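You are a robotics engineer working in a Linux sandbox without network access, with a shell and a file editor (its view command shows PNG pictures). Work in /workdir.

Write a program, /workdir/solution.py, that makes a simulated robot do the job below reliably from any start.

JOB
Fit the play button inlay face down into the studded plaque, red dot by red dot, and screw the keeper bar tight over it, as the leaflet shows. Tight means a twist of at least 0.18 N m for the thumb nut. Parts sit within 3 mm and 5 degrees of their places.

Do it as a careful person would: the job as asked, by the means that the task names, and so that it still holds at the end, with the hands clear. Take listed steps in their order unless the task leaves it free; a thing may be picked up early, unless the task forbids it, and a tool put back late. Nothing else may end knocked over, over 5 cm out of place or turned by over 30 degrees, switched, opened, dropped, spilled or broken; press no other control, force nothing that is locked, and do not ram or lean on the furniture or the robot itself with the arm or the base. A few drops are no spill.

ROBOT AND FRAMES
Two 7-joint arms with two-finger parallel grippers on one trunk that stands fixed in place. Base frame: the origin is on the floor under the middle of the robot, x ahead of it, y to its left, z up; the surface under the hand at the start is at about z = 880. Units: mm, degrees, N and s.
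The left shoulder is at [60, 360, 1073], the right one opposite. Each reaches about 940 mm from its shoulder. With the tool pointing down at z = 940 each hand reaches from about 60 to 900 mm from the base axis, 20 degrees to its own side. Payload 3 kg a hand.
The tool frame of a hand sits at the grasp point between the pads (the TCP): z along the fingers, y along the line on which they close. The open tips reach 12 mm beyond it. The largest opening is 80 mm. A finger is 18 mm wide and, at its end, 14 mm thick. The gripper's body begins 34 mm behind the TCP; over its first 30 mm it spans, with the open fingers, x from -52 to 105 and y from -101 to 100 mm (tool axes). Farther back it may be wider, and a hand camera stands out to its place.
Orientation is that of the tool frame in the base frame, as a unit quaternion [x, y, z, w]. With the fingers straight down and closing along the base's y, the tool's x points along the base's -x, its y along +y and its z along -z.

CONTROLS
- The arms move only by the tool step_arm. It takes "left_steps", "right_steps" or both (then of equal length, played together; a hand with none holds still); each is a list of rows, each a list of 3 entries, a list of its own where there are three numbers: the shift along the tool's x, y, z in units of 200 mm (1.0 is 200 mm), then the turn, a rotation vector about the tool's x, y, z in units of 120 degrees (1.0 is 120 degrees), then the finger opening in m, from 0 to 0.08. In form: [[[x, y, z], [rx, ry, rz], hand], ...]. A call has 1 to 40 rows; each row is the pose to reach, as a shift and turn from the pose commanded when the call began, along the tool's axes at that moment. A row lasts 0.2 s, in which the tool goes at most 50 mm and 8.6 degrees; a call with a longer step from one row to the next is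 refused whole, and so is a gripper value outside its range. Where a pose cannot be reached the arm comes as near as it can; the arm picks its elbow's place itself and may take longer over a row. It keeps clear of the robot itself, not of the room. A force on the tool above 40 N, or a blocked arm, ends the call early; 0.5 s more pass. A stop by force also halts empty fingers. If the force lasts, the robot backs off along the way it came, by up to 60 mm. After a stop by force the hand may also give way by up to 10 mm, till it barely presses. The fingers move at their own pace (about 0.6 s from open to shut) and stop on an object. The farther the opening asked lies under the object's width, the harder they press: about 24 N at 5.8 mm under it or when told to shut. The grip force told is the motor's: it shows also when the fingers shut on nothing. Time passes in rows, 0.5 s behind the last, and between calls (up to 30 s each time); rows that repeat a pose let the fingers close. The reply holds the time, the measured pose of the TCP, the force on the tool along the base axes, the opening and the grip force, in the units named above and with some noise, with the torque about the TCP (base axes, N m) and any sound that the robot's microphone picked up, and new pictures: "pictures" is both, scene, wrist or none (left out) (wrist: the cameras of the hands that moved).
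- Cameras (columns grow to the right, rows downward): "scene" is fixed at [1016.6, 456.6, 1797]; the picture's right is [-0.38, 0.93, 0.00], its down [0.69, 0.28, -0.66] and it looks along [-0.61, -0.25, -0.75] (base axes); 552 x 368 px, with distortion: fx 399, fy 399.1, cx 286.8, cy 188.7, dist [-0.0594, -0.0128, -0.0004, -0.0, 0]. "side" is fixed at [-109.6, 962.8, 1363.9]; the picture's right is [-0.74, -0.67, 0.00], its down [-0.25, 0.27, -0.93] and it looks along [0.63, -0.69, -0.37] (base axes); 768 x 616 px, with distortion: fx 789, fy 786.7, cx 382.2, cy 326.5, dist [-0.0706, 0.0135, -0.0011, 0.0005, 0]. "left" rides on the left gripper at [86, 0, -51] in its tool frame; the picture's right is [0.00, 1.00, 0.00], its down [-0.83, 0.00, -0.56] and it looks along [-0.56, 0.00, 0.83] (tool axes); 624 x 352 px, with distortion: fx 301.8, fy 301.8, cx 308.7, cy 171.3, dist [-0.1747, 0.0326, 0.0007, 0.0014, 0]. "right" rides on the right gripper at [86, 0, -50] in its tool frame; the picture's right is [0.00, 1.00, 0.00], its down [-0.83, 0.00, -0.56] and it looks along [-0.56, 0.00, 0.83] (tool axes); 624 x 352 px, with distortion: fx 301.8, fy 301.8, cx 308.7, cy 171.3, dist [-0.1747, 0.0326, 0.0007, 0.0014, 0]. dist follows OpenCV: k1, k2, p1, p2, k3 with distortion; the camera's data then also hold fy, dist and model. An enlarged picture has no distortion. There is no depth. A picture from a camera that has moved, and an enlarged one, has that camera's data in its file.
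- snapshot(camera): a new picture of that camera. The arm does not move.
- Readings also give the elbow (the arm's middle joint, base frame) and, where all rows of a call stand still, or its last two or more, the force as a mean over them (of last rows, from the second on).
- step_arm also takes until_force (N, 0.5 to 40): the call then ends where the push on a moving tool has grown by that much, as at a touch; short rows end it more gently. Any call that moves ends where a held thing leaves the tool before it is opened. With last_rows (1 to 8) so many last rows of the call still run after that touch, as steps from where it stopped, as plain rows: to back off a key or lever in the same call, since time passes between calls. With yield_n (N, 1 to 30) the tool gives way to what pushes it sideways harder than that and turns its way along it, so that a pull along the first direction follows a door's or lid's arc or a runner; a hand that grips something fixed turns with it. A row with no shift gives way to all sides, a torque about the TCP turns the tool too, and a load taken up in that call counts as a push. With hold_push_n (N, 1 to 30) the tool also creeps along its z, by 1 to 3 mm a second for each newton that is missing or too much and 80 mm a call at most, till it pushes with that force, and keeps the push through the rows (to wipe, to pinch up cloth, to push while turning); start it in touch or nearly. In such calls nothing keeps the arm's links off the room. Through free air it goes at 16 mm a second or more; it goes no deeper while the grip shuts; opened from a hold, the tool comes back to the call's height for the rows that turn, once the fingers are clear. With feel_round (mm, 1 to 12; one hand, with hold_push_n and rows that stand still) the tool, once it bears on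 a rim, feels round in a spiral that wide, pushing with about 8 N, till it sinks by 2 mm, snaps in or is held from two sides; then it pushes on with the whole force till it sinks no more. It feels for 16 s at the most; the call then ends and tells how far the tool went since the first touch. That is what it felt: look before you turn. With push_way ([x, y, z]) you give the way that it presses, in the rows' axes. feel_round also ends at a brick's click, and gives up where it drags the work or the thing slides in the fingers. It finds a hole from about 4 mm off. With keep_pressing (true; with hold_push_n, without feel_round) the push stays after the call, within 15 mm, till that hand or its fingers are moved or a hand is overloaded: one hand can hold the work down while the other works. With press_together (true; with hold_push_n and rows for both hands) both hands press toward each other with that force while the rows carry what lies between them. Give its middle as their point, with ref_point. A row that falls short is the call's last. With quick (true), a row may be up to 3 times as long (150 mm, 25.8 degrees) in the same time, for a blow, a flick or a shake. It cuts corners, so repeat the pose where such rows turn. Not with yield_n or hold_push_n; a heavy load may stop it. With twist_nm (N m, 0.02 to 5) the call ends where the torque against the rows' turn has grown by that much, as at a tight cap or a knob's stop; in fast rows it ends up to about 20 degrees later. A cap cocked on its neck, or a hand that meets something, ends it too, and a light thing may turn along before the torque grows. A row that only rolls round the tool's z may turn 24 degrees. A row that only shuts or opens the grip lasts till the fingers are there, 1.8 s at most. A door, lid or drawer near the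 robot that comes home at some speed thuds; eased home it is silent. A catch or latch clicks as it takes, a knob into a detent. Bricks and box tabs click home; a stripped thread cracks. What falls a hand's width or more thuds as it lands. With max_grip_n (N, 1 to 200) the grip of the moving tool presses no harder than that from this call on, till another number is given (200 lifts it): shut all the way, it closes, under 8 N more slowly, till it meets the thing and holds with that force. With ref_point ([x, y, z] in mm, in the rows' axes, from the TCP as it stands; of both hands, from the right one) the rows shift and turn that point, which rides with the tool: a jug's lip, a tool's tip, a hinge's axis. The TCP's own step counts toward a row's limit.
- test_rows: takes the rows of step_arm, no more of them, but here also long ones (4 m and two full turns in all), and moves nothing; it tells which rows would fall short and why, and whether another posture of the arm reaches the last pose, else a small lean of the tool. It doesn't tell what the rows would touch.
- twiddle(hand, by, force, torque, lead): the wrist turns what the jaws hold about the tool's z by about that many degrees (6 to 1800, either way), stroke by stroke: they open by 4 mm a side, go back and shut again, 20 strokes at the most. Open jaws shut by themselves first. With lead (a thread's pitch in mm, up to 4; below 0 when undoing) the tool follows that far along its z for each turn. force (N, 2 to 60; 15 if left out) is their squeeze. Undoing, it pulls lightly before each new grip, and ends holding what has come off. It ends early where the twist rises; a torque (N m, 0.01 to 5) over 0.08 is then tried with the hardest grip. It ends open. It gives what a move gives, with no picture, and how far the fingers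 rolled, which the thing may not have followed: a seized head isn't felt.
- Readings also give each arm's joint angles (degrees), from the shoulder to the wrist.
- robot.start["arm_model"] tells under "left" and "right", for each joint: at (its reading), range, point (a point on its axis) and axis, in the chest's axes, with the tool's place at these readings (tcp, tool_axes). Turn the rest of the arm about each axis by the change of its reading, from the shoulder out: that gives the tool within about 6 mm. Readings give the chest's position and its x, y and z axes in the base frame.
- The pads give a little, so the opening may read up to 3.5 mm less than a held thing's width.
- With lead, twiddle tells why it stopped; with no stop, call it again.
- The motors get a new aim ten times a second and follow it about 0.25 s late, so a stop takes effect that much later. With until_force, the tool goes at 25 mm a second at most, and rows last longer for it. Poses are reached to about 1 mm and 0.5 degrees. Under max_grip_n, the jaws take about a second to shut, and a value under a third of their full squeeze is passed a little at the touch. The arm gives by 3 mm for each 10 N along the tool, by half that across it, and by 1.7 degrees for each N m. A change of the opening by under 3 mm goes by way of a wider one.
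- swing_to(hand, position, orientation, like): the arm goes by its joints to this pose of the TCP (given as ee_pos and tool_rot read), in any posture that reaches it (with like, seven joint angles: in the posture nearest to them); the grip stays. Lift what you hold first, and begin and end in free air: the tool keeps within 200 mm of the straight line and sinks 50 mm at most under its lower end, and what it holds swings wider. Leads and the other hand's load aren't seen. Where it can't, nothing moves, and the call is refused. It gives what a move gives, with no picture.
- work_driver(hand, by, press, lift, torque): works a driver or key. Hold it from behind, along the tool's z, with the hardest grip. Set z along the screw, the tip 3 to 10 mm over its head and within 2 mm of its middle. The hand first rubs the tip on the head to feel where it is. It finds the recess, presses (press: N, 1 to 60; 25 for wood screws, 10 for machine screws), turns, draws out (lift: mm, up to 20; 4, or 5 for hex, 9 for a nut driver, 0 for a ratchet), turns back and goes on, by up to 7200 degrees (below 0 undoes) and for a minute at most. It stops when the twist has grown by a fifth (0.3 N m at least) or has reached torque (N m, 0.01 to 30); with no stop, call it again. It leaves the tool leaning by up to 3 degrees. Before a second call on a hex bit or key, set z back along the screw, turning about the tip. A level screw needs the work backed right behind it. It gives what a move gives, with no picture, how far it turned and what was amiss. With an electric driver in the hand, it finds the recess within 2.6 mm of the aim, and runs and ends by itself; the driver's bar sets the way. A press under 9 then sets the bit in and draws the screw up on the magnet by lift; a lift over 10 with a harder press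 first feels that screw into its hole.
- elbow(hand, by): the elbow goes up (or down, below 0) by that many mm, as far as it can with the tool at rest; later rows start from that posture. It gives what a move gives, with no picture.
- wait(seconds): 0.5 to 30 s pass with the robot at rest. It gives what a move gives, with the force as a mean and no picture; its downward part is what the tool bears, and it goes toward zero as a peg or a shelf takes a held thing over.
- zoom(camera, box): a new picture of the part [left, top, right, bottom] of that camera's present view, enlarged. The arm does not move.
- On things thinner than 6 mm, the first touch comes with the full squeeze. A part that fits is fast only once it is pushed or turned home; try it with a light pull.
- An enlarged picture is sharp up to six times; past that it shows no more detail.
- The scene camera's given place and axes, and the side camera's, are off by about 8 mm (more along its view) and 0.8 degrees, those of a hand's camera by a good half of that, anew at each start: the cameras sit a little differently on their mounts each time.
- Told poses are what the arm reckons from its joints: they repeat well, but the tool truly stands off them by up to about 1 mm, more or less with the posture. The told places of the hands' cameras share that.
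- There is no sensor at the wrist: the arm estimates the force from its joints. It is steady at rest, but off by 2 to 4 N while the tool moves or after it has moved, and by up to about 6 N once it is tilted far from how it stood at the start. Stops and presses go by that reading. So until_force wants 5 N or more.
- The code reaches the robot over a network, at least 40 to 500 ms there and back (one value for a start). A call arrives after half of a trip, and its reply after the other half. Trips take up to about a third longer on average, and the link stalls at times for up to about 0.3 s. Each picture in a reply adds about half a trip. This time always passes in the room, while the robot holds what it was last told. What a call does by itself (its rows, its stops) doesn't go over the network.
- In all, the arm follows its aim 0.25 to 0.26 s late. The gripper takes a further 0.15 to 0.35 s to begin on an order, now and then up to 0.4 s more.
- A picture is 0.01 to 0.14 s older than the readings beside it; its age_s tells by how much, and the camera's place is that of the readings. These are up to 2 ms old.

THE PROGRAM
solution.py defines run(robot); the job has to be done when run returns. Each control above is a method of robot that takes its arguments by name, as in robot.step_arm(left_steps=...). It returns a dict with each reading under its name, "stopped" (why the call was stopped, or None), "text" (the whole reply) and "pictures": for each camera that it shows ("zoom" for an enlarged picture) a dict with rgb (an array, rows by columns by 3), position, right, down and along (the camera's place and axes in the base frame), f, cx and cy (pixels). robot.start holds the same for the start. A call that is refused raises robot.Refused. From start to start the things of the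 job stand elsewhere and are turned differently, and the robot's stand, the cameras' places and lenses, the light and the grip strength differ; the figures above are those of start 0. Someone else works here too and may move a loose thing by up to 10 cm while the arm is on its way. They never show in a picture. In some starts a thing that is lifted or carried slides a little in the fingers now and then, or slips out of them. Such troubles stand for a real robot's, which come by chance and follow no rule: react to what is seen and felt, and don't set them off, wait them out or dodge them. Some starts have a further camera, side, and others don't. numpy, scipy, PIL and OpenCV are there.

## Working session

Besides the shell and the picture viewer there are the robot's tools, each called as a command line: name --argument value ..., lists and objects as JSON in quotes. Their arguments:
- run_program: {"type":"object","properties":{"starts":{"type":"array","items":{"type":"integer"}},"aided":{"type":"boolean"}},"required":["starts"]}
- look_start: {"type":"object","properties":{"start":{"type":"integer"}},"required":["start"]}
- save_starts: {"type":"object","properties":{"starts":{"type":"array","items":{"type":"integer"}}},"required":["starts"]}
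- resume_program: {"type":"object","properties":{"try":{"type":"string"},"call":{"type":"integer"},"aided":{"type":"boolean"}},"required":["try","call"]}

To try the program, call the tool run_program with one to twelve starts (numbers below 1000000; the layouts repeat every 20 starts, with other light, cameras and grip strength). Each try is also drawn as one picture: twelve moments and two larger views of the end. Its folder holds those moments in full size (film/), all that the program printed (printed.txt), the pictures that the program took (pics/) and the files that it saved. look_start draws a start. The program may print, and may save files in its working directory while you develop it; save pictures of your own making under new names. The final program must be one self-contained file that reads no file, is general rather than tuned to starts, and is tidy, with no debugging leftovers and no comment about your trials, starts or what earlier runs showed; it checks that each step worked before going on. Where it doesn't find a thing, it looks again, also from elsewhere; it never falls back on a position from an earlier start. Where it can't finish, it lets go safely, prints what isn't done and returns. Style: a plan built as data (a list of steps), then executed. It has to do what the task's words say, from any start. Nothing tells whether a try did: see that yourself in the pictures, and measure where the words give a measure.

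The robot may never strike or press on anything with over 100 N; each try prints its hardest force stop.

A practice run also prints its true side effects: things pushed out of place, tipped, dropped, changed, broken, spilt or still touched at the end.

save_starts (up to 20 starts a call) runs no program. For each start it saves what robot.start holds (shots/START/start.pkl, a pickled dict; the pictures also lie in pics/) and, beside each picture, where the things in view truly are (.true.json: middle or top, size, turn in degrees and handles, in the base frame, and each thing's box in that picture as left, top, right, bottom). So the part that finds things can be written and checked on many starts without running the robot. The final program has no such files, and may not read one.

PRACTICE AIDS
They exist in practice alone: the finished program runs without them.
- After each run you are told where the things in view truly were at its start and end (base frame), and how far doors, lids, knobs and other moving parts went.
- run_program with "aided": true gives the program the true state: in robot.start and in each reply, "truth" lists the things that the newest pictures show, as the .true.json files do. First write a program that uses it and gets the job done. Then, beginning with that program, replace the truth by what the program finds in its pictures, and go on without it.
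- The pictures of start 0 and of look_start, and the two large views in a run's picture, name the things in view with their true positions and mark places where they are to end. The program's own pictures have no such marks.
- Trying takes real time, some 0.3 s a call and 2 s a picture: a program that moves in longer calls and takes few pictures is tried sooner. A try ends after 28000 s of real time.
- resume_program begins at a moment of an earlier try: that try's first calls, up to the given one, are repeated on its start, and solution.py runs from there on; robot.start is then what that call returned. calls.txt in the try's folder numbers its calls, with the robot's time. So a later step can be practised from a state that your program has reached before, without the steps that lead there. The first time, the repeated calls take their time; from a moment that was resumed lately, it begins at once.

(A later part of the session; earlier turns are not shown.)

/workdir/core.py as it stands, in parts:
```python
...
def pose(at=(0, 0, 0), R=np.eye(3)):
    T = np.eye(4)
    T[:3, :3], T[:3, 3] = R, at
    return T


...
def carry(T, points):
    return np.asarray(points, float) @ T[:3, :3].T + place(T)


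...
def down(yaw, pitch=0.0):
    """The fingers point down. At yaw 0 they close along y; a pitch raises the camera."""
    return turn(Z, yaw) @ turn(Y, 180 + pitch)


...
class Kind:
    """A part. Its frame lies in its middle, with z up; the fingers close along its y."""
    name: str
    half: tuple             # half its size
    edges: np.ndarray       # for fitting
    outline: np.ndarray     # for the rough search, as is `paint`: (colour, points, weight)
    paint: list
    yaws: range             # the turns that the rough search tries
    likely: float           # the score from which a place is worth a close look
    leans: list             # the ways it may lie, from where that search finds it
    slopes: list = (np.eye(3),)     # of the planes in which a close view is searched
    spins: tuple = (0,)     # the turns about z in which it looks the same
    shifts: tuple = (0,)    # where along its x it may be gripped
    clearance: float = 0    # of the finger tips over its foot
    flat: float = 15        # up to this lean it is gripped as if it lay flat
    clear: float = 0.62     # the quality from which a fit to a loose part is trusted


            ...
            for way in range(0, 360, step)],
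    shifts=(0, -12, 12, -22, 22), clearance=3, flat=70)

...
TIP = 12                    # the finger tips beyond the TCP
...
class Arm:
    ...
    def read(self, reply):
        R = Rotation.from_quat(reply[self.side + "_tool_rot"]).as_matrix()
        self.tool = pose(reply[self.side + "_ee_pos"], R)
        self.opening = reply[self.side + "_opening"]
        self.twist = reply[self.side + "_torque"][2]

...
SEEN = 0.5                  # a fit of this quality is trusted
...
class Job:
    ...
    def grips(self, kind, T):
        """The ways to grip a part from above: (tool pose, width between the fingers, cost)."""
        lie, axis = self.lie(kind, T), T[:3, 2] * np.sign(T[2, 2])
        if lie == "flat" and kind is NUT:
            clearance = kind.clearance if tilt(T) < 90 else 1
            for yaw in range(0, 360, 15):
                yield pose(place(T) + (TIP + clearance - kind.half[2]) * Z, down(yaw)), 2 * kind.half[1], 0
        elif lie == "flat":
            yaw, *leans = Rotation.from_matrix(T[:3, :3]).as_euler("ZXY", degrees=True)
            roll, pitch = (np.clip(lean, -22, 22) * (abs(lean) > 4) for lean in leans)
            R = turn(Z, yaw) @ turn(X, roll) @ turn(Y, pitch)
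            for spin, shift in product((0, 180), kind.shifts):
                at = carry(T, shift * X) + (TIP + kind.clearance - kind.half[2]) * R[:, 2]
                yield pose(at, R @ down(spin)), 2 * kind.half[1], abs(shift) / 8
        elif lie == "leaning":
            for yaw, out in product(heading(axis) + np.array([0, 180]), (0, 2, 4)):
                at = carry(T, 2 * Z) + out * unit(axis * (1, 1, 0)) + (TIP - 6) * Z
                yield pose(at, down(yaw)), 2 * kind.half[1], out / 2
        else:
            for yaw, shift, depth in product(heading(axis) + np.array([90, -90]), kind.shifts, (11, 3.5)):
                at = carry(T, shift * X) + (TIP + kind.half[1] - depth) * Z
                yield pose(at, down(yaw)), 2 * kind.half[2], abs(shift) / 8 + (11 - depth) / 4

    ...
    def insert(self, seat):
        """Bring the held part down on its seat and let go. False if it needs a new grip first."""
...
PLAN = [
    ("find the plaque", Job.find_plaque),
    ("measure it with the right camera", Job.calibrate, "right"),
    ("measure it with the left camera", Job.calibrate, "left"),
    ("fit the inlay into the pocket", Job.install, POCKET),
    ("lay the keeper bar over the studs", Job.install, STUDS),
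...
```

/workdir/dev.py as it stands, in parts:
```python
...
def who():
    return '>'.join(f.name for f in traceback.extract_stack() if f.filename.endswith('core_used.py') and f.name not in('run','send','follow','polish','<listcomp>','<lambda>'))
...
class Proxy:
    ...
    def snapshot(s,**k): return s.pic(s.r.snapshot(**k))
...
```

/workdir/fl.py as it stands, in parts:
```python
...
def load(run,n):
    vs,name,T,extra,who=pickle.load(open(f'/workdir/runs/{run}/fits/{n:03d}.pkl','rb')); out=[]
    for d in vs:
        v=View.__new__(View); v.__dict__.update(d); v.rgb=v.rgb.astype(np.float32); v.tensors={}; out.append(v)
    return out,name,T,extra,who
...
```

View /workdir/v/lf.png

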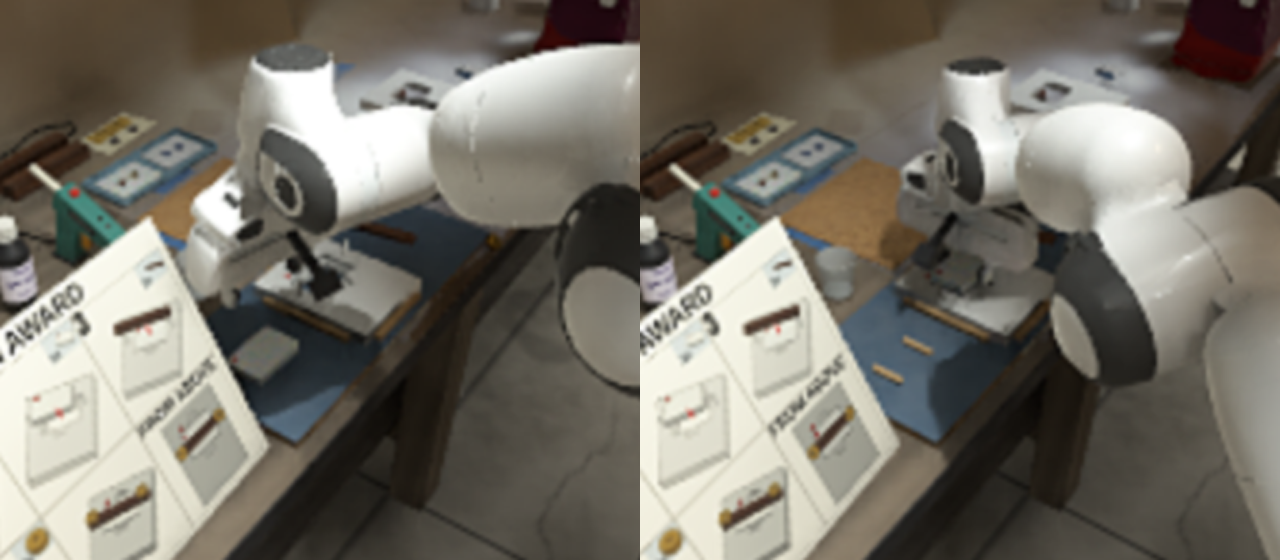

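```bash
cd /workdir; head -c 900 shots/7/pics/000_scene.true.json; echo; python3 - <<'E'
import json,glob,numpy as np
for s in range(20):
    got={}
    for f in glob.glob(f'/workdir/shots/{s}/pics/*.true.json'):
        t=json.load(open(f))
        th=[v for v in t.values() if isinstance(v,list) and v and isinstance(v[0],dict)]
        for x in (th[0] if th else []):
            got[x['name']]=x
    L=got.get('play button leaflet'); P=got.get('studded plaque')
    print(s, P and P.get('middle'), L and {k:v for k,v in L.items() if k not in('name','box')})
E
```

```text
{"time_s": 0.0, "things": [{"name": "play button inlay", "centre": [655.0, 145.0, 908.0], "size": [84.0, 54.0, 12.0], "yaw": -90.0, "tilt": 0, "foot_top_z": [902.0, 914.0], "box": [340, 188, 378, 221]}, {"name": "keeper bar", "centre": [694.0, -184.0, 899.0], "size": [140.0, 20.0, 9.0], "yaw": 10.0, "tilt": 0, "foot_top_z": [895.0, 904.0], "box": [241, 271, 289, 317]}, {"name": "thumb nut", "centre": [603.0, -333.0, 886.0], "size": [26.0, 25.0, 13.0], "yaw": -147.0, "tilt": 0, "foot_top_z": [880.0, 893.0], "box": [183, 297, 195, 309]}, {"name": "thumb nut", "centre": [535.0, -273.0, 890.0], "size": [26.0, 25.0, 13.0], "yaw": 91.0, "tilt": 40, "foot_top_z": [877.0, 903.0], "box": [190, 260, 201, 270]}, {"name": "paint pyramid", "centre": [726.0, -480.0, 903.0], "size": [60.0, 63.0, 47.0], "yaw": -91.0, "tilt": 0, "foot_top_z": [880.0, 927.0]}, {"name": "painted plaque", "centre": [789.0, 
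0 None None
1 None None
2 None None
3 None None
4 None {'centre': [541.0, 552.0, 1013.0], 'size': [420.0, 193.0, 265.0], 'yaw': -92.0, 'tilt': 0, 'foot_top_z': [880.0, 1145.0]}
5 None None
6 None None
7 None None
8 None {'centre': [633.0, 521.0, 1013.0], 'size': [420.0, 193.0, 265.0], 'yaw': -93.0, 'tilt': 0, 'foot_top_z': [880.0, 1145.0]}
9 None {'centre': [497.0, 610.0, 1013.0], 'size': [420.0, 193.0, 265.0], 'yaw': -89.0, 'tilt': 0, 'foot_top_z': [880.0, 1145.0]}
10 None None
11 None None
12 None {'centre': [608.0, 542.0, 1013.0], 'size': [420.0, 193.0, 265.0], 'yaw': -88.0, 'tilt': 0, 'foot_top_z': [880.0, 1145.0]}
13 None None
14 None {'centre': [649.0, 508.0, 1013.0], 'size': [420.0, 193.0, 265.0], 'yaw': -88.0, 'tilt': 0, 'foot_top_z': [880.0, 1145.0]}
15 None {'centre': [609.0, 607.0, 1013.0], 'size': [420.0, 193.0, 265.0], 'yaw': -91.0, 'tilt': 0, 'foot_top_z': [880.0, 1145.0]}
16 None None
17 None {'centre': [535.0, 431.0, 1013.0], 'size': [420.0, 193.0, 265.0], 'yaw': -90.0, 'tilt': 0, 'foot_top_z': [880.0, 1145.0]}
18 None None
19 None None
```

```bash
cd /workdir; cat stub.py; cat dev.py; cat drops.json | head -c 600
```

```text
import sys; sys.path.insert(0,'/workdir')
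from dev import run
import sys,os,pickle,traceback,time,shutil,importlib.util
import numpy as np, cv2
shutil.copy('/workdir/core.py','core_used.py')
spec=importlib.util.spec_from_file_location('core','core_used.py'); core=importlib.util.module_from_spec(spec); sys.modules['core']=core; spec.loader.exec_module(core)
from core import *
np.set_printoptions(suppress=True,linewidth=250)
START=int(os.getcwd().split('start')[-1].split('_')[0])
F=open('dbg.txt','w',buffering=1); NOTES=[]; N=[0]; CALL=[0]; TM=[0]
def log(*a,**k): print(*a,file=F,**k)
def note(*a):
    t=' '.join(map(str,a)); log('##',t)
    if not t.startswith('done') and ' sits ' not in t: NOTES.append(f'[{TM[0]:.0f}s] '+t)
core.print=note
def who():
    return '>'.join(f.name for f in traceback.extract_stack() if f.filename.endswith('core_used.py') and f.name not in('run','send','follow','polish','<listcomp>','<lambda>'))
def desc(T): return f'{place(T).round(1)} yaw {heading(T[:3,0]):.1f} tilt {tilt(T):.1f}'
class Proxy:
    def __init__(s,r): s.r=r; s.start=r.start; s.Refused=r.Refused
    def step_arm(s,**k):
        CALL[0]+=1; r=s.r.step_arm(**k); sd='left' if 'left_steps' in k else 'right'; TM[0]=r['t']
        extra=[l[:160] for l in r['text'].split('\n') if not l.startswith(('left_','right_','chest','t:','head pan')) and 'joints allow' not in l and 'stops so far' not in l]
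        R=Rotation.from_quat(r[sd+'_tool_rot']).as_matrix()
        log(CALL[0],who(),sd[0],r['t'],r[sd+'_ee_pos'],'yaw %.0f tl %.0f'%(heading(-R[:,0]),np.degrees(np.arccos(np.clip(-R[2,2],-1,1)))),'F',r[sd+'_ft_force'],'Tz',r[sd+'_torque'][2],'op',r[sd+'_opening'],r[sd+'_gripper_force'],'j7',round(r[sd+'_joint angles'][6]),extra or '',end='')
        return r
    def pic(s,r):
        CALL[0]+=1
        if 'truth' in r: log('   TRUE',[(t['name'][-3:],t['centre'],t['yaw'],t['tilt']) for t in r['truth'] if t['name'] in('thumb nut','keeper bar','play button inlay')])
        return r
    def zoom(s,**k): return s.pic(s.r.zoom(**k))
    def snapshot(s,**k): return s.pic(s.r.snapshot(**k))
    def __getattr__(s,n):
        f=getattr(s.r,n)
        def g(**k):
            CALL[0]+=1; r=f(**k); log(CALL[0],n,k,[l[:150] for l in r['text'].split('\n') if not l.startswith(('left_','right_','chest'))]); return r
        return g
def overlay(v,edges,T):
    im=np.clip(v.rgb*1.2,0,255).astype(np.uint8)[...,::-1].copy()
    P,_,m,w,s=read_edges(v,edges,T,1)
    for a,q in zip(v.project(P),s): cv2.circle(im,tuple(a.round().astype(int).tolist()),1,(0,255,0) if q>.4 else (255,0,255),-1)
    return im
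def keep(views,edges,fit,name,extra):
    N[0]+=1; os.makedirs('fits',exist_ok=True)
    log(f'   FIT{N[0]} c{CALL[0]}',who(),name,desc(fit.pose),'q %.2f s %.0f'%(fit.quality,fit.score))
    cv2.imwrite(f'fits/{N[0]:03d}.jpg',np.hstack([overlay(v,edges,fit.pose) for v in views]))
    pickle.dump(([dict(rgb=v.rgb.astype(np.uint8),told=v.told,mount=v.mount.copy(),focal=v.focal,middle=v.middle,size=v.size,bend=v.bend,blockers=v.blockers) for v in views],name,fit.pose,extra,who()),open(f'fits/{N[0]:03d}.pkl','wb'))
_fp,_rf,_sc=core.fit_part,core.refine,core.scan; depth=[0]
def fp(views,kind,guesses,slack,axes=None):
    depth[0]+=1; f=_fp(views,kind,guesses,slack,axes); depth[0]-=1; keep(views,kind.edges,f,kind.name,(guesses,slack,axes)); return f
def rf(views,edges,*a,**k):
    f=_rf(views,edges,*a,**k)
    if not depth[0]: keep(views,edges,f,'plaque',a)
    return f
def sc(view,kind,*a,**k):
    r=_sc(view,kind,*a,**k)
    if 'slope' not in k or k['slope'][2,2]>0.999: log('   scan',kind.name,[(round(float(s),2),place(T)[:2].round().tolist(),round(heading(T[:3,0]))) for s,T in r])
    return r
core.fit_part,core.refine,core.scan=fp,rf,sc
_send=core.Arm.send
def send(self,*a,**k):
    try: return _send(self,*a,**k)
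    finally: log(' lag',(place(self.tool)-place(self.aim)).round(1))
core.Arm.send=send
def run(robot):
    t=time.process_time()
    try: core.run(Proxy(robot))
    except Exception: NOTES.append(traceback.format_exc()[-700:]); log(traceback.format_exc())
    print('; '.join(n.replace('; trying again','').replace('the ','').replace('fingers met something','blocked').replace(' left fingers','!').replace('keeper ','').replace('thumb ','') for n in NOTES if 'bears' not in n)); print('twists',[n.split()[-3] for n in NOTES if 'bears' in n],end=' '); print('t',TM[0],'cpu',round(time.process_time()-t))
# ---- twist experiment
_stroke=core.Job.stroke; LAST={}
_sa=Proxy.step_arm
def sa(s,**k):
    r=_sa(s,**k); LAST['truth']=r.get('truth'); return r
Proxy.step_arm=sa
def stroke(self,seat,degrees,**o):
    r=_stroke(self,seat,degrees,**o); tr=LAST['truth'] or []
    nuts=[t for t in tr if t['name']=='thumb nut']; pl=[t['yaw'] for t in tr if t['name']=='studded plaque']
    if nuts:
        n=min(nuts,key=lambda t:norm(np.subtract(t['centre'],place(self.arm.tool))))
        log('   STROKE',degrees,'%.2f'%r[1],'nutyaw',n['yaw'],'z',n['centre'][2],'plaque',pl)
    return r
core.Job.stroke=stroke

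# ---- drop injection: start -> (kind, where, fraction, number of plan steps to run)
import json
DROPS=json.load(open('/workdir/drops.json')); DROP=DROPS.get(str(START)); JOB=[None]
_init=core.Job.__init__
def init(self,r): _init(self,r); JOB[0]=self
core.Job.__init__=init
if DROP:
    todo=[list(d) for d in DROP[1:]]; core.PLAN[:]=core.PLAN[:DROP[0]]
    def sa2(s,**k):
        arm=JOB[0].arm; key=arm.side+'_steps'
        if todo and arm.load and arm.load.name.endswith(todo[0][0]) and todo[0][1] in who() and key in k and len(k[key])>2:
            rows=k[key]; n=min(int(todo.pop(0)[2]*len(rows)),len(rows)-1); rows+=[list(rows[-1]) for _ in range(max(0,n+8-len(rows)))]
            for r in rows[n:n+4]: r[2]=(arm.opening+8)/1000
            log('   DROP at row',n)
        return sa(s,**k)
    Proxy.step_arm=sa2

# ---- placed drops: ["bar", "at", x, y, yaw, z]
_ins=core.Job.insert
def ins(self,seat):
    arm=self.arm
    if DROP and todo and todo[0][1]=='at' and arm.load.name.endswith(todo[0][0]):
        _,_,x,y,yaw,z=todo.pop(0); opts=[]
        for spin in (0,180):
            T=self.plaque@pose((x,y,z),turn(Z,yaw+spin))@inv(arm.held); opts.append(T)
        T=min(opts,key=lambda T:arm.strain(T)+abs(arm.split(T)[1]-arm.split(arm.aim)[1])/200)
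        self.travel(T); arm.move(T,step=15); name=arm.load.name; arm.fingers(arm.opening+10)
        log('   DROP placed'); raise Retry(f'PLACED {name} {x} {y} {yaw}')
    return _ins(self,seat)
core.Job.insert=ins
_drag=core.Job.drag
def drag(self,kind,T):
    r=_drag(self,kind,T); note('DRAG',(place(r)-place(T)).round()[:2]); return r
core.Job.drag=drag
{"195": [5, ["bar", "at", 0, -72, 0, 25], ["bar", "at", 64, 0, 90, 20], ["bar", "at", -25, -120, 45, 20]], "180": [6, ["nut", "insert>travel", 0.22], ["nut", "insert>travel", 0.29], ["nut", "insert>travel", 0.23], ["nut", "insert>travel", 0.86], ["nut", "insert>travel", 0.19], ["nut", "insert>travel", 0.26], ["nut", "insert>travel", 0.32], ["nut", "insert>travel", 0.35]], "182": [6, ["nut", "insert>travel", 0.04], ["nut", "insert>travel", 0.07], ["nut", "insert>travel", 0.31], ["nut", "insert>travel", 0.19], ["nut", "insert>travel", 0.06], ["nut", "insert>travel", 0.88], ["nut", "insert>travel
```

```bash
cd /workdir; cat > probe.py <<'E'
import sys; sys.path.insert(0,'/workdir')
import dev, numpy as np
from dev import core, Proxy
_sa=Proxy.step_arm; SEEN={}
def sa(s,**k):
    r=_sa(s,**k)
    if 'left_steps' in k:
        for t in s.r.snapshot(camera='scene').get('truth',[]):
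            if 'leaflet' in t['name']:
                v=(t['centre'],t['yaw'],t['tilt'])
                if SEEN.get('l')!=v: print(dev.CALL[0],dev.who(),r['left_ee_pos'],r['left_elbow'],v)
                SEEN['l']=v
    return r
Proxy.step_arm=sa
core.PLAN[:]=core.PLAN[:4]
run=dev.run
E
cat > solution.py <<'E'
import sys; sys.path.insert(0,'/workdir')
from probe import run
E
```

```text
(no output)
```

run_program --starts '[207]' --aided true

```text
start 207: the program ran to its end; ended at 100 s after 71 calls; force stops 0; side effects: none; picture: runs/025_start207/film.png
truly, at the start (base frame, mm): play button inlay middle [655.0, 145.0, 908.0], turned -90.0 degrees; keeper bar middle [694.0, -184.0, 899.0], turned 10.0 degrees; thumb nut middle [603.0, -333.0, 886.0], turned -147.0 degrees; thumb nut middle [535.0, -273.0, 890.0], turned 91.0 degrees; studded plaque middle [655.0, -30.0, 918.0], turned -90.0 degrees; button kit board middle [655.0, -30.0, 892.0], turned -90.0 degrees; mixing cup middle [825.0, 65.0, 908.0], turned -90.0 degrees; resin mould middle [840.0, 225.0, 888.0], turned -90.0 degrees; play button leaflet middle [659.0, 461.0, 1013.0], turned -88.0 degrees; glue gun switch middle [993.0, 115.0, 1001.0], slid to 0.0 (shut 0.0, open 8.0); lid middle [1000.0, 235.0, 1008.0], turned -80.0 degrees; paint pyramid middle [726.0, -480.0, 903.0], turned -91.0 degrees; hot glue gun middle [974.0, 115.0, 949.0], turned 180.0 degrees; glue gun trigger middle [979.0, 115.0, 935.0], slid to -0.0 (shut 0.0, open 10.0)
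truly, at the end (base frame, mm): play button inlay middle [681.0, -30.0, 910.0], turned -90.0 degrees; keeper bar middle [694.0, -184.0, 899.0], turned 10.0 degrees; thumb nut middle [603.0, -333.0, 886.0], turned -147.0 degrees; thumb nut middle [535.0, -273.0, 890.0], turned 91.0 degrees; play button leaflet middle [664.0, 466.0, 1013.0], turned -86.0 degrees; paint pyramid middle [726.0, -480.0, 903.0], turned -91.0 degrees
truly, parts that move: glue gun switch slides from 0 (shut) to 8 (open) mm: 0 at the start, 0 to 0 on the way, 0 at the end; glue gun trigger slides from 0 (shut) to 10 (open) mm: -0 at the start, -0 to -0 on the way, -0 at the end
1 find_plaque>move [479.6, 400.1, 1249.3] [4.2, 375.0, 1394.2] ([659.0, 461.0, 1013.0], -88.0, 0)
25 install>pick>travel>move [655.2, 145.3, 972.1] [247.1, 328.0, 1339.0] ([662.0, 462.0, 1013.0], -87.0, 0)
26 install>pick>feel [654.5, 145.8, 931.6] [262.0, 327.0, 1327.0] ([664.0, 466.0, 1013.0], -86.0, 0)

twists [] t 99.9 cpu 22
```

```bash
cd /workdir; cp core.py solution.py; ./LL runs/025_start207 40 100 | grep -v TRUE | head -50
```

```text
19 find>survey>tr l 42.3 [653.3, 120, 1188.2] yaw 0 tl 20 Fz 0.2 op 79.9 0.1 
   scan keeper bar [(1.58, [695, -183], 9), (1.06, [537, -173], 93), (1.05, [857, 187], 0)]
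   scan keeper bar [(0.83, [559, -22], 90), (0.82, [657, 54], 0), (0.72, [755, -32], 96)]
   scan nut [(1.27, [539, -255], 0), (1.27, [605, -309], 0), (0.47, [791, -93], 0)]
   scan nut [(0.27, [633, 52], 0), (0.27, [697, 50], 0), (0.27, [667, 52], 0)]
   scan inlay [(1.33, [657, 147], 90), (0.73, [693, -27], 75), (0.65, [719, -139], 5)]
   scan inlay [(0.67, [687, -20], 80), (0.6, [707, -120], 5), (0.57, [611, -64], 180)]
21 find>inspect>tr l 49.2 [704.1, 134.6, 1022] yaw -15 tl 16 Fz -1.8 op 79.9 0.0 
   scan inlay [(1.23, [655, 145], 90)]
23 find>inspect>tr l 58.8 [650.4, 146.4, 1031.7] yaw -15 tl 8 Fz -0.2 op 79.9 0.1 
   scan inlay [(1.16, [661, 145], 90)]
   FIT3 c24 find>inspect inlay [654.9 145.4 907.8] yaw 90.2 tilt 0.8 q 0.89 s 146
25 pick>tr l 64.0 [655.2, 145.3, 972.1] yaw -90 tl 0 Fz -1 op 65.9 0.1 
26 pick>feel l 66.7 [654.5, 145.8, 931.6] yaw -90 tl 0 Fz -0.9 op 65.9 0.1 
   FIT4 c27 pick>confirm inlay [654.9 145.5 908.2] yaw 90.3 tilt 0.6 q 0.91 s 74
28 pick>settle>move l 68.4 [654.6, 145.8, 931.7] yaw -90 tl 0 Fz -1.1 op 65.9 0.0 
29 pick>feel l 70.7 [654.9, 145.4, 917.2] yaw -90 tl 0 Fz -0.9 op 65.9 0.0 
   FIT5 c30 pick>confirm inlay [654.9 145.3 908.4] yaw 90.2 tilt 0.4 q 0.92 s 75
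31 pick>take>fingers l 73.2 [655, 145.4, 917.2] yaw -90 tl 0 Fz -1.1 op 53.3 31.5 
32 pick>move l 74.7 [654.8, 145.3, 928.6] yaw -90 tl 0 Fz -1.1 op 53.3 31.6 
33 pick>tr l 76.3 [654.8, 145.5, 972.5] yaw -90 tl 0 Fz -1.7 op 53.3 31.6 
   FIT6 c34 measure_load inlay [654.6 145.4 963.6] yaw 90.2 tilt 0.2 q 0.83 s 65
35 insert>tr l 79.5 [679.9, -29.3, 971.7] yaw -90 tl 0 Fz -1 op 53.3 31.7 
   FIT7 c36 insert>measure_load inlay [679.8 -29.5 962.8] yaw 90.3 tilt 0.2 q 0.83 s 64
   FIT8 c37 insert>measure_plaque plaque [680.1 -29.6 914.4] yaw 0.3 tilt 0.0 q 0.90 s 99
38 insert>settle>move l 82.3 [680.5, -29.1, 933.2] yaw -90 tl 0 Fz -0.1 op 53.3 31.8 
39 insert>feel l 86.0 [680.7, -29, 919.3] yaw -90 tl 0 Fz -0.3 op 53.3 32.0 ["ST 13  FORCE
40 insert>fingers l 88.7 [680.5, -29.1, 919.3] yaw -90 tl 0 Fz -0.9 op 57.2 0.1 
41 insert>tr l 90.6 [680.7, -28.9, 972.2] yaw -90 tl 0 Fz -2.6 op 59.4 0.0 
42 sits>tr l 91.9 [680.7, -28.9, 972.2] yaw -90 tl 0 Fz -2.6 op 59.4 0.0 
   FIT9 c43 sits>measure_plaque plaque [680.4 -29.6 914.8] yaw 0.2 tilt 0.0 q 0.64 s 104
   FIT10 c44 sits>measure_seat inlay [680.8 -29.3 910.5] yaw 90.3 tilt 0.2 q 0.78 s 57
## done: fit the inlay into the pocket
45 withdraw>let_go>tr l 93.8 [680.7, -28.9, 972.2] yaw -90 tl 0 Fz -2.5 op 59.4 0.1 
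46 withdraw>park>tr l 97.3 [479.7, 101, 1249.7] yaw 0 tl 0 Fz -1.9 op 79.9 0.1 
47 withdraw>park>move l 99.9 [479.2, 401.1, 1249] yaw -0 tl 0 Fz -1.1 op 79.9 0.0 
```

```bash
cd /workdir; cat ed.py | head -30; python3 - <<'E'
s=open('core.py').read()
def rep(a,b):
    global s
    assert s.count(a)==1,(a,s.count(a)); s=s.replace(a,b)
rep('''    shifts: tuple = (0,)    # where along its x it may be gripped
''','''    shifts: tuple = (0,)    # where along its x it may be gripped
    rakes: tuple = (0,)     # how far the hand may lean back on it, which draws the camera in
''')
rep('''    shifts=(0, -12, 12, -22, 22), clearance=3, flat=70)''','''    shifts=(0, -12, 12, -22, 22), rakes=(0, 10), clearance=3, flat=70)''')
rep('''            for spin, shift in product((0, 180), kind.shifts):
                at = carry(T, shift * X) + (TIP + kind.clearance - kind.half[2]) * R[:, 2]
                yield pose(at, R @ down(spin)), 2 * kind.half[1], abs(shift) / 8
''','''            for spin, shift, rake in product((0, 180), kind.shifts, kind.rakes):
                hand = R @ down(spin, rake)
                at = carry(T, shift * X) - (TIP + kind.clearance - kind.half[2]) * hand[:, 2]
                yield pose(at, hand), 2 * kind.half[1], abs(shift) / 8 + rake / 50
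''')
open('core.py','w').write(s)
E
cat > solution.py <<'E'
import sys; sys.path.insert(0,'/workdir')
from probe import run
E
```

```text
class Ed:
    def __init__(s,f='/workdir/core.py'): s.f=f; s.s=open(f).read()
    def rep(s,a,b):
        assert s.s.count(a)==1,(s.s.count(a),a)
        s.s=s.s.replace(a,b)
    def between(s,a,b,new):
        assert s.s.count(a)==1,(s.s.count(a),a)
        i=s.s.index(a); j=s.s.index(b,i); s.s=s.s[:i]+new+s.s[j:]
    def save(s): open(s.f,'w').write(s.s)
```

run_program --starts '[207,217,210,215]' --aided true

```text
start 207: the program ran to its end; ended at 131 s after 86 calls; force stops 0; side effects: none; picture: runs/026_start207/film.png
truly, at the start (base frame, mm): play button inlay middle [655.0, 145.0, 908.0], turned -90.0 degrees; keeper bar middle [694.0, -184.0, 899.0], turned 10.0 degrees; thumb nut middle [603.0, -333.0, 886.0], turned -147.0 degrees; thumb nut middle [535.0, -273.0, 890.0], turned 91.0 degrees; studded plaque middle [655.0, -30.0, 918.0], turned -90.0 degrees; button kit board middle [655.0, -30.0, 892.0], turned -90.0 degrees; mixing cup middle [825.0, 65.0, 908.0], turned -90.0 degrees; resin mould middle [840.0, 225.0, 888.0], turned -90.0 degrees; play button leaflet middle [659.0, 461.0, 1013.0], turned -88.0 degrees; glue gun switch middle [993.0, 115.0, 1001.0], slid to 0.0 (shut 0.0, open 8.0); lid middle [1000.0, 235.0, 1008.0], turned -80.0 degrees; paint pyramid middle [726.0, -480.0, 903.0], turned -91.0 degrees; hot glue gun middle [974.0, 115.0, 949.0], turned 180.0 degrees; glue gun trigger middle [979.0, 115.0, 935.0], slid to -0.0 (shut 0.0, open 10.0)
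truly, at the end (base frame, mm): play button inlay middle [679.0, -29.0, 910.0], turned -90.0 degrees; keeper bar middle [694.0, -184.0, 899.0], turned 10.0 degrees; thumb nut middle [603.0, -333.0, 886.0], turned -147.0 degrees; thumb nut middle [535.0, -273.0, 890.0], turned 91.0 degrees; play button leaflet middle [659.0, 461.0, 1013.0], turned -88.0 degrees; paint pyramid middle [726.0, -480.0, 903.0], turned -91.0 degrees
truly, parts that move: glue gun switch slides from 0 (shut) to 8 (open) mm: 0 at the start, 0 to 0 on the way, 0 at the end; glue gun trigger slides from 0 (shut) to 10 (open) mm: -0 at the start, -0 to -0 on the way, -0 at the end
1 find_plaque>move [479.6, 400.1, 1249.3] [4.2, 375.0, 1394.2] ([659.0, 461.0, 1013.0], -88.0, 0)

twists [] t 130.5 cpu 37

start 217: the program ran to its end; ended at 87 s after 71 calls; force stops 0; side effects: none; picture: runs/026_start217/film.png
truly, at the start (base frame, mm): play button inlay middle [555.0, 95.0, 908.0], turned -90.0 degrees; keeper bar middle [595.0, -254.0, 899.0], turned -128.0 degrees; thumb nut middle [511.0, -331.0, 901.0], turned 66.0 degrees; thumb nut middle [475.0, -282.0, 901.0], turned -28.0 degrees; studded plaque middle [555.0, -80.0, 918.0], turned -90.0 degrees; mixing cup middle [725.0, 15.0, 908.0], turned -90.0 degrees; button kit board middle [555.0, -80.0, 892.0], turned -90.0 degrees; paint pyramid middle [626.0, -530.0, 903.0], turned -91.0 degrees; painted plaque middle [689.0, -573.0, 936.0], turned -90.0 degrees; glue gun switch middle [893.0, 65.0, 1001.0], slid to 0.0 (shut 0.0, open 8.0); resin mould middle [740.0, 175.0, 888.0], turned -90.0 degrees; hot glue gun middle [874.0, 65.0, 949.0], turned 180.0 degrees; glue gun trigger middle [879.0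, 65.0, 935.0], slid to -0.0 (shut 0.0, open 10.0); paint pyramid middle [748.0, -520.0, 903.0], turned -52.0 degrees; lid middle [900.0, 185.0, 1008.0], turned -80.0 degrees; paint pyramid middle [643.0, -635.0, 903.0], turned -79.0 degrees
truly, at the end (base frame, mm): play button inlay middle [581.0, -81.0, 910.0], turned -90.0 degrees; keeper bar middle [595.0, -254.0, 899.0], turned -128.0 degrees; thumb nut middle [511.0, -331.0, 901.0], turned 66.0 degrees; thumb nut middle [475.0, -282.0, 901.0], turned -28.0 degrees; play button leaflet middle [535.0, 431.0, 1013.0], turned -90.0 degrees; paint pyramid middle [626.0, -530.0, 903.0], turned -91.0 degrees; lid middle [735.0, 485.0, 936.0], turned -90.0 degrees; painted plaque middle [689.0, -573.0, 936.0], turned -90.0 degrees; glitter jar middle [735.0, 485.0, 909.0], turned -90.0 degrees; paint pyramid middle [643.0, -635.0, 903.0], turned -79.0 degrees
truly, parts that move: glue gun switch slides from 0 (shut) to 8 (open) mm: 0 at the start, 0 to 0 on the way, 0 at the end; glue gun trigger slides from 0 (shut) to 10 (open) mm: -0 at the start, -0 to -0 on the way, -0 at the end
1 find_plaque>move [479.3, 400.0, 1250.3] [3.9, 391.1, 1393.1] ([535.0, 431.0, 1013.0], -90.0, 0)

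twists [] t 86.5 cpu 13

start 210: the program ran to its end; ended at 117 s after 71 calls; force stops 0; side effects: none; picture: runs/026_start210/film.png
truly, at the start (base frame, mm): play button inlay middle [455.0, 245.0, 908.0], turned -90.0 degrees; keeper bar middle [354.0, -112.0, 899.0], turned -98.0 degrees; thumb nut middle [580.0, 48.0, 887.0], turned 56.0 degrees; thumb nut middle [468.0, -151.0, 901.0], turned 137.0 degrees; studded plaque middle [455.0, 70.0, 918.0], turned -90.0 degrees; mixing cup middle [625.0, 165.0, 908.0], turned -90.0 degrees; cork mat middle [700.0, -25.0, 882.0], turned -89.0 degrees; button kit board middle [455.0, 70.0, 892.0], turned -90.0 degrees; paint pyramid middle [648.0, -370.0, 903.0], turned -52.0 degrees; painted plaque middle [589.0, -423.0, 936.0], turned -90.0 degrees; resin mould middle [640.0, 325.0, 888.0], turned -90.0 degrees; paint pyramid middle [526.0, -380.0, 903.0], turned -91.0 degrees; glue gun switch middle [793.0, 215.0, 1001.0], slid to 0.0 (shut 0.0, open 8.0); lid middle [800.0, 335.0, 1008.0], turned -80.0 degrees; silver tile middle [890.0, -95.0, 887.0], turned -92.0 degrees; hot glue gun middle [774.0, 215.0, 949.0], turned 180.0 degrees
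truly, at the end (base frame, mm): play button inlay middle [481.0, 70.0, 910.0], turned -90.0 degrees; keeper bar middle [354.0, -112.0, 899.0], turned -98.0 degrees; thumb nut middle [580.0, 48.0, 887.0], turned 56.0 degrees; thumb nut middle [468.0, -151.0, 901.0], turned 137.0 degrees; painted plaque middle [589.0, -423.0, 936.0], turned -90.0 degrees; paint pyramid middle [526.0, -380.0, 903.0], turned -91.0 degrees; paint pyramid middle [543.0, -485.0, 903.0], turned -79.0 degrees; play button leaflet middle [450.0, 622.0, 1013.0], turned -94.0 degrees; paint pyramid middle [648.0, -370.0, 903.0], turned -52.0 degrees; paint pyramid middle [667.0, -484.0, 903.0], turned -82.0 degrees; lid middle [800.0, 335.0, 1008.0], turned -80.0 degrees; resin mould middle [640.0, 325.0, 888.0], turned -90.0 degrees; lid middle [635.0, 635.0, 936.0], turned -90.0 degrees; glue gun switch middle [793.0, 215.0, 1001.0], slid to 0.0 (shut 0.0, open 8.0); mixing cup middle [625.0, 165.0, 908.0], turned -90.0 degrees; glitter jar middle [635.0, 635.0, 909.0], turned -90.0 degrees
truly, parts that move: glue gun switch slides from 0 (shut) to 8 (open) mm: 0 at the start, 0 to 0 on the way, 0 at the end; glue gun trigger slides from 0 (shut) to 10 (open) mm: -0 at the start, -0 to -0 on the way, -0 at the end
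1 find_plaque>move [479.9, 401.2, 1250.0] [4.9, 368.0, 1395.0] ([450.0, 622.0, 1013.0], -94.0, 0)

twists [] t 116.3 cpu 22

start 215: the program ran to its end; ended at 323 s after 246 calls; force stops 0; side effects: none; picture: runs/026_start215/film.png
truly, at the start (base frame, mm): play button inlay middle [605.0, 245.0, 908.0], turned -90.0 degrees; keeper bar middle [553.0, -119.0, 899.0], turned -115.0 degrees; thumb nut middle [595.0, 174.0, 901.0], turned 96.0 degrees; thumb nut middle [660.0, -43.0, 901.0], turned 157.0 degrees; studded plaque middle [605.0, 70.0, 918.0], turned -90.0 degrees; button kit board middle [605.0, 70.0, 892.0], turned -90.0 degrees; play button leaflet middle [609.0, 607.0, 1013.0], turned -91.0 degrees; paint pyramid middle [676.0, -380.0, 903.0], turned -91.0 degrees; painted plaque middle [739.0, -423.0, 936.0], turned -90.0 degrees; paint pyramid middle [798.0, -370.0, 903.0], turned -52.0 degrees; cork mat middle [850.0, -25.0, 882.0], turned -89.0 degrees; resin mould middle [790.0, 325.0, 888.0], turned -90.0 degrees; paint pyramid middle [693.0, -485.0, 903.0], turned -79.0 degrees; mixing cup middle [775.0, 165.0, 908.0], turned -90.0 degrees
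truly, at the end (base frame, mm): play button inlay middle [631.0, 70.0, 910.0], turned -90.0 degrees; keeper bar middle [553.0, -119.0, 899.0], turned -115.0 degrees; thumb nut middle [595.0, 174.0, 901.0], turned 96.0 degrees; thumb nut middle [660.0, -43.0, 901.0], turned 157.0 degrees; play button leaflet middle [609.0, 607.0, 1013.0], turned -91.0 degrees; paint pyramid middle [676.0, -380.0, 903.0], turned -91.0 degrees; painted plaque middle [739.0, -423.0, 936.0], turned -90.0 degrees; paint pyramid middle [693.0, -485.0, 903.0], turned -79.0 degrees
truly, parts that move: glue gun switch slides from 0 (shut) to 8 (open) mm: 0 at the start, 0 to 0 on the way, 0 at the end; glue gun trigger slides from 0 (shut) to 10 (open) mm: -0 at the start, -0 to -0 on the way, -0 at the end
1 find_plaque>move [480.1, 400.6, 1249.8] [4.9, 362.8, 1394.9] ([609.0, 607.0, 1013.0], -91.0, 0)
[74s] inlay!; [112s] blocked beside inlay; [156s] blocked beside inlay; [199s] DRAG [-25.   7.]; [229s] inlay!
twists [] t 322.8 cpu 102
```

```bash
cd /workdir; cp good_024.py solution.py; for s in 207 217 210 215; do echo == $s; ./LL runs/026_start$s 50 130 | grep -v TRUE | grep -E "pick|insert|sits|measure|##" | cut -c1-150| head -24; done
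```

```text
== 207
35 pick>tr l 94.9 [654.5, 136.1, 971.5] yaw -90 tl 10 Fz -1.1 op 65.9 0.1 
36 pick>feel l 97.7 [654.2, 141.4, 930.8] yaw -90 tl 10 Fz -1.7 op 65.9 0.1 
   FIT6 c37 pick>confirm inlay [654.8 145.2 908.4] yaw 90.1 tilt 0.4 q 0.92 s 74
38 pick>settle>move l 99.5 [654.3, 141.8, 931.8] yaw -90 tl 10 Fz -1.7 op 65.9 0.0 
39 pick>feel l 101.8 [654.5, 144, 916.8] yaw -90 tl 10 Fz -1.2 op 65.9 0.2 
   FIT7 c40 pick>confirm inlay [654.7 145.5 908.4] yaw 90.1 tilt 0.5 q 0.94 s 63
41 pick>take>fingers l 104.3 [654.6, 144, 916.9] yaw -90 tl 10 Fz -0.8 op 53.3 32.1 
42 pick>move l 105.8 [654.5, 144.4, 928.9] yaw -90 tl 10 Fz -1.5 op 53.3 31.6 
43 pick>tr l 107.3 [654.2, 144.3, 971.5] yaw -90 tl 10 Fz -2.7 op 53.3 31.9 
   FIT8 c44 measure_load inlay [653.9 145.8 962.9] yaw 90.1 tilt 0.4 q 0.85 s 54
45 insert>tr l 110.7 [679.6, -30.1, 971.9] yaw -90 tl 9 Fz -1.2 op 53.3 32.1 
   FIT9 c46 insert>measure_load inlay [679.3 -28.7 963.4] yaw 90.2 tilt 0.5 q 0.87 s 54
   FIT10 c47 insert>measure_plaque plaque [680.  -29.4 914.4] yaw 0.1 tilt 0.0 q 0.91 s 88
48 insert>settle>move l 113.4 [680, -29.9, 932.4] yaw -90 tl 10 Fz -2.4 op 53.3 32.3 
49 insert>feel l 116.9 [680.2, -30.7, 918.9] yaw -90 tl 10 Fz 5 op 53.3 32.2 
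50 insert>fingers l 119.2 [680, -30.7, 918.8] yaw -90 tl 10 Fz -1.3 op 56.9 0.1 
51 insert>tr l 121.2 [679.9, -30.4, 972.5] yaw -90 tl 10 Fz -2.4 op 59.8 0.0 
52 sits>tr l 122.7 [679.9, -29.7, 972.5] yaw -90 tl 0 Fz -1.6 op 59.4 0.0 
   FIT11 c53 sits>measure_plaque plaque [680.2 -28.6 914.5] yaw 0.1 tilt 0.0 q 0.63 s 101
   FIT12 c54 sits>measure_seat inlay [679.5 -28.5 910.2] yaw 90.0 tilt 0.2 q 0.74 s 53
## done: fit the inlay into the pocket
== 217
25 pick>tr l 54.6 [554.7, 85, 971.9] yaw -90 tl 10 Fz 0.6 op 65.9 0.1 
26 pick>feel l 57.2 [554.6, 91, 932.1] yaw -90 tl 10 Fz 1.4 op 65.9 0.1 
   FIT4 c27 pick>confirm inlay [554.9  95.3 908. ] yaw 90.1 tilt 0.4 q 0.95 s 77
28 pick>settle>move l 58.8 [554.5, 90.9, 931.9] yaw -90 tl 10 Fz 1.6 op 65.9 0.1 
29 pick>feel l 61.0 [554.8, 93.1, 917] yaw -90 tl 10 Fz 1.2 op 65.9 0.1 
   FIT5 c30 pick>confirm inlay [554.9  94.7 907.9] yaw 90.1 tilt 0.3 q 0.94 s 76
31 pick>take>fingers l 63.1 [554.8, 93.1, 917.1] yaw -90 tl 10 Fz 1.3 op 53.4 20.9 
32 pick>move l 64.5 [554.6, 93.3, 928.8] yaw -90 tl 10 Fz -1.6 op 53.4 20.8 
33 pick>tr l 65.9 [554.6, 93.8, 972] yaw -90 tl 10 Fz -1 op 53.4 21.2 
   FIT6 c34 measure_load inlay [554.4  95.3 962.7] yaw 90.0 tilt 0.2 q 0.85 s 65
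35 insert>tr l 68.9 [579.8, -81.6, 971.7] yaw -90 tl 10 Fz -0.5 op 53.4 20.8 
   FIT7 c36 insert>measure_load inlay [579.6 -80.2 962.5] yaw 90.0 tilt 0.1 q 0.86 s 67
   FIT8 c37 insert>measure_plaque plaque [580.2 -80.3 913.7] yaw 0.1 tilt 0.0 q 0.91 s 88
38 insert>settle>move l 71.3 [580, -81.7, 932.9] yaw -90 tl 10 Fz 0.2 op 53.4 21.6 
39 insert>feel l 74.9 [580.5, -82.2, 918.8] yaw -90 tl 10 Fz 0.6 op 53.4 21.2 ["ST 13  FORCE
40 insert>fingers l 76.4 [580.5, -82.3, 918.9] yaw -90 tl 10 Fz 0.4 op 59.5 0.1 
41 insert>tr l 77.8 [580.4, -81.9, 971.5] yaw -90 tl 10 Fz -0.6 op 59.5 0.1 
42 sits>tr l 79.2 [580.3, -80.3, 972] yaw -90 tl 0 Fz -0.7 op 59.5 0.0 
   FIT9 c43 sits>measure_plaque plaque [580.3 -80.  913.8] yaw 0.1 tilt 0.0 q 0.66 s 110
   FIT10 c44 sits>measure_seat inlay [580.7 -80.4 909.8] yaw 90.1 tilt 0.5 q 0.76 s 56
## done: fit the inlay into the pocket
== 210
25 pick>tr l 71.7 [455, 235.6, 971.7] yaw -90 tl 10 Fz -1.5 op 66.0 0.0 
26 pick>feel l 74.9 [454.5, 240.5, 931.3] yaw -90 tl 10 Fz 0.8 op 66.0 0.0 
   FIT4 c27 pick>confirm inlay [454.2 244.4 908. ] yaw 89.9 tilt 0.5 q 0.92 s 74
28 pick>settle>move l 77.6 [453.9, 239.8, 931.5] yaw -90 tl 10 Fz 0.9 op 66.0 0.0 
29 pick>feel l 80.4 [454.2, 242.9, 916.6] yaw -90 tl 10 Fz 0.2 op 66.0 0.1 
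   FIT5 c30 pick>confirm inlay [454.5 244.6 908.1] yaw 89.9 tilt 0.4 q 0.93 s 76
31 pick>take>fingers l 83.8 [454.1, 242.9, 916.6] yaw -90 tl 10 Fz 0 op 53.2 42.3 
32 pick>move l 85.8 [453.8, 242.9, 928.2] yaw -90 tl 10 Fz -2.2 op 53.2 42.7 
33 pick>tr l 87.9 [454, 242.8, 972.2] yaw -90 tl 10 Fz -0.6 op 53.2 42.5 
   FIT6 c34 measure_load inlay [453.3 244.5 963.6] yaw 89.8 tilt 0.3 q 0.85 s 62
35 insert>tr l 92.0 [480.8, 68.2, 971.7] yaw -90 tl 10 Fz -0.6 op 53.2 42.8 
   FIT7 c36 insert>measure_load inlay [480.1  69.9 963.2] yaw 89.8 tilt 0.1 q 0.84 s 55
   FIT8 c37 insert>measure_plaque plaque [479.9  69.5 914. ] yaw -0.2 tilt 0.0 q 0.82 s 77
38 insert>settle>move l 95.9 [480.5, 68.2, 932.8] yaw -90 tl 10 Fz -0.1 op 53.2 42.4 
39 insert>feel l 100.0 [480.7, 67.8, 918.7] yaw -90 tl 10 Fz -0.3 op 53.2 43.2 ["ST 13  FORCE
40 insert>fingers l 102.0 [480.7, 67.8, 918.7] yaw -90 tl 10 Fz -0.2 op 59.2 0.1 
41 insert>tr l 104.1 [480.8, 67.6, 971.7] yaw -90 tl 10 Fz -0.3 op 59.2 0.0 
42 sits>tr l 106.1 [480.4, 69.6, 972] yaw -90 tl 0 Fz -0.1 op 59.2 0.1 
   FIT9 c43 sits>measure_plaque plaque [479.7  69.8 914.1] yaw -0.1 tilt 0.0 q 0.61 s 94
   FIT10 c44 sits>measure_seat inlay [480.1  70.  910.1] yaw 89.9 tilt 0.5 q 0.75 s 55
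## done: fit the inlay into the pocket
== 215
25 pick>tr l 59.5 [605.2, 236.2, 972.5] yaw -90 tl 10 Fz 1.1 op 66.0 0.1 
26 pick>feel l 62.0 [605, 240.5, 931.2] yaw -90 tl 10 Fz 0.5 op 66.0 0.1 
   FIT4 c27 pick>confirm inlay [605.1 244.7 908. ] yaw 90.0 tilt 0.5 q 0.94 s 77
28 pick>settle>move l 63.6 [605, 240.4, 931.3] yaw -90 tl 10 Fz -0.1 op 66.0 0.0 
29 pick>feel l 65.7 [605.7, 243.5, 917.4] yaw -90 tl 10 Fz 0.8 op 66.0 0.1 
   FIT5 c30 pick>confirm inlay [605.3 244.9 908. ] yaw 89.9 tilt 0.5 q 0.93 s 63
31 pick>take>fingers l 68.0 [605.7, 243.3, 917.3] yaw -90 tl 10 Fz 0.9 op 53.5 22.0 
32 pick>move l 69.2 [605.4, 243.1, 929.1] yaw -90 tl 10 Fz -1.1 op 53.2 21.5 
33 pick>tr l 70.6 [605.2, 242.8, 972.2] yaw -90 tl 10 Fz -0.9 op 53.2 21.4 
   FIT6 c34 measure_load inlay [605.2 244.2 957.3] yaw 90.0 tilt 1.9 q 0.84 s 64
35 insert>tr l 73.8 [630.3, 68, 973.7] yaw -90 tl 12 Fz -0.6 op 44.5 0.0 
## the inlay left the fingers; trying again
38 sits>tr l 77.4 [630.5, 70.1, 972.4] yaw -90 tl 0 Fz 0.8 op 54.5 0.1 
   FIT7 c39 sits>measure_plaque plaque [630.3  69.5 914. ] yaw -0.1 tilt 0.0 q 0.66 s 109
   FIT8 c40 sits>measure_seat inlay [630.3  69.5 910.1] yaw 90.4 tilt 1.5 q 0.32 s 3
47 pick>tr l 105.6 [616.8, 68.2, 972.7] yaw -136 tl 13 Fz 1 op 66.5 0.1 
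48 pick>feel l 107.7 [620.7, 62.5, 942.7] yaw -136 tl 13 Fz 0.7 op 66.5 0.1 
   FIT10 c49 pick>confirm inlay [624.3  58.7 919.6] yaw 41.2 tilt 17.0 q 0.82 s 56
50 pick>settle>move l 109.2 [620.9, 62.6, 943.7] yaw -136 tl 13 Fz 0.1 op 66.5 0.1 
51 pick>feel l 110.9 [621.5, 61.3, 936.3] yaw -136 tl 13 Fz 2.1 op 66.5 0.1 ["ST 5  FORCE
52 pick>move l 112.0 [621.7, 61.4, 937.4] yaw -136 tl 13 Fz 1.2 op 66.5 0.2 
## the fingers met something beside the inlay; trying again
54 sits>tr l 114.4 [630.3, 69.4, 972] yaw -137 tl 0 Fz 0.5 op 66.5 0.0 
   FIT11 c55 sits>measure_plaque plaque [630.5  69.2 914.2] yaw -0.0 tilt 0.0 q 0.70 s 126
```

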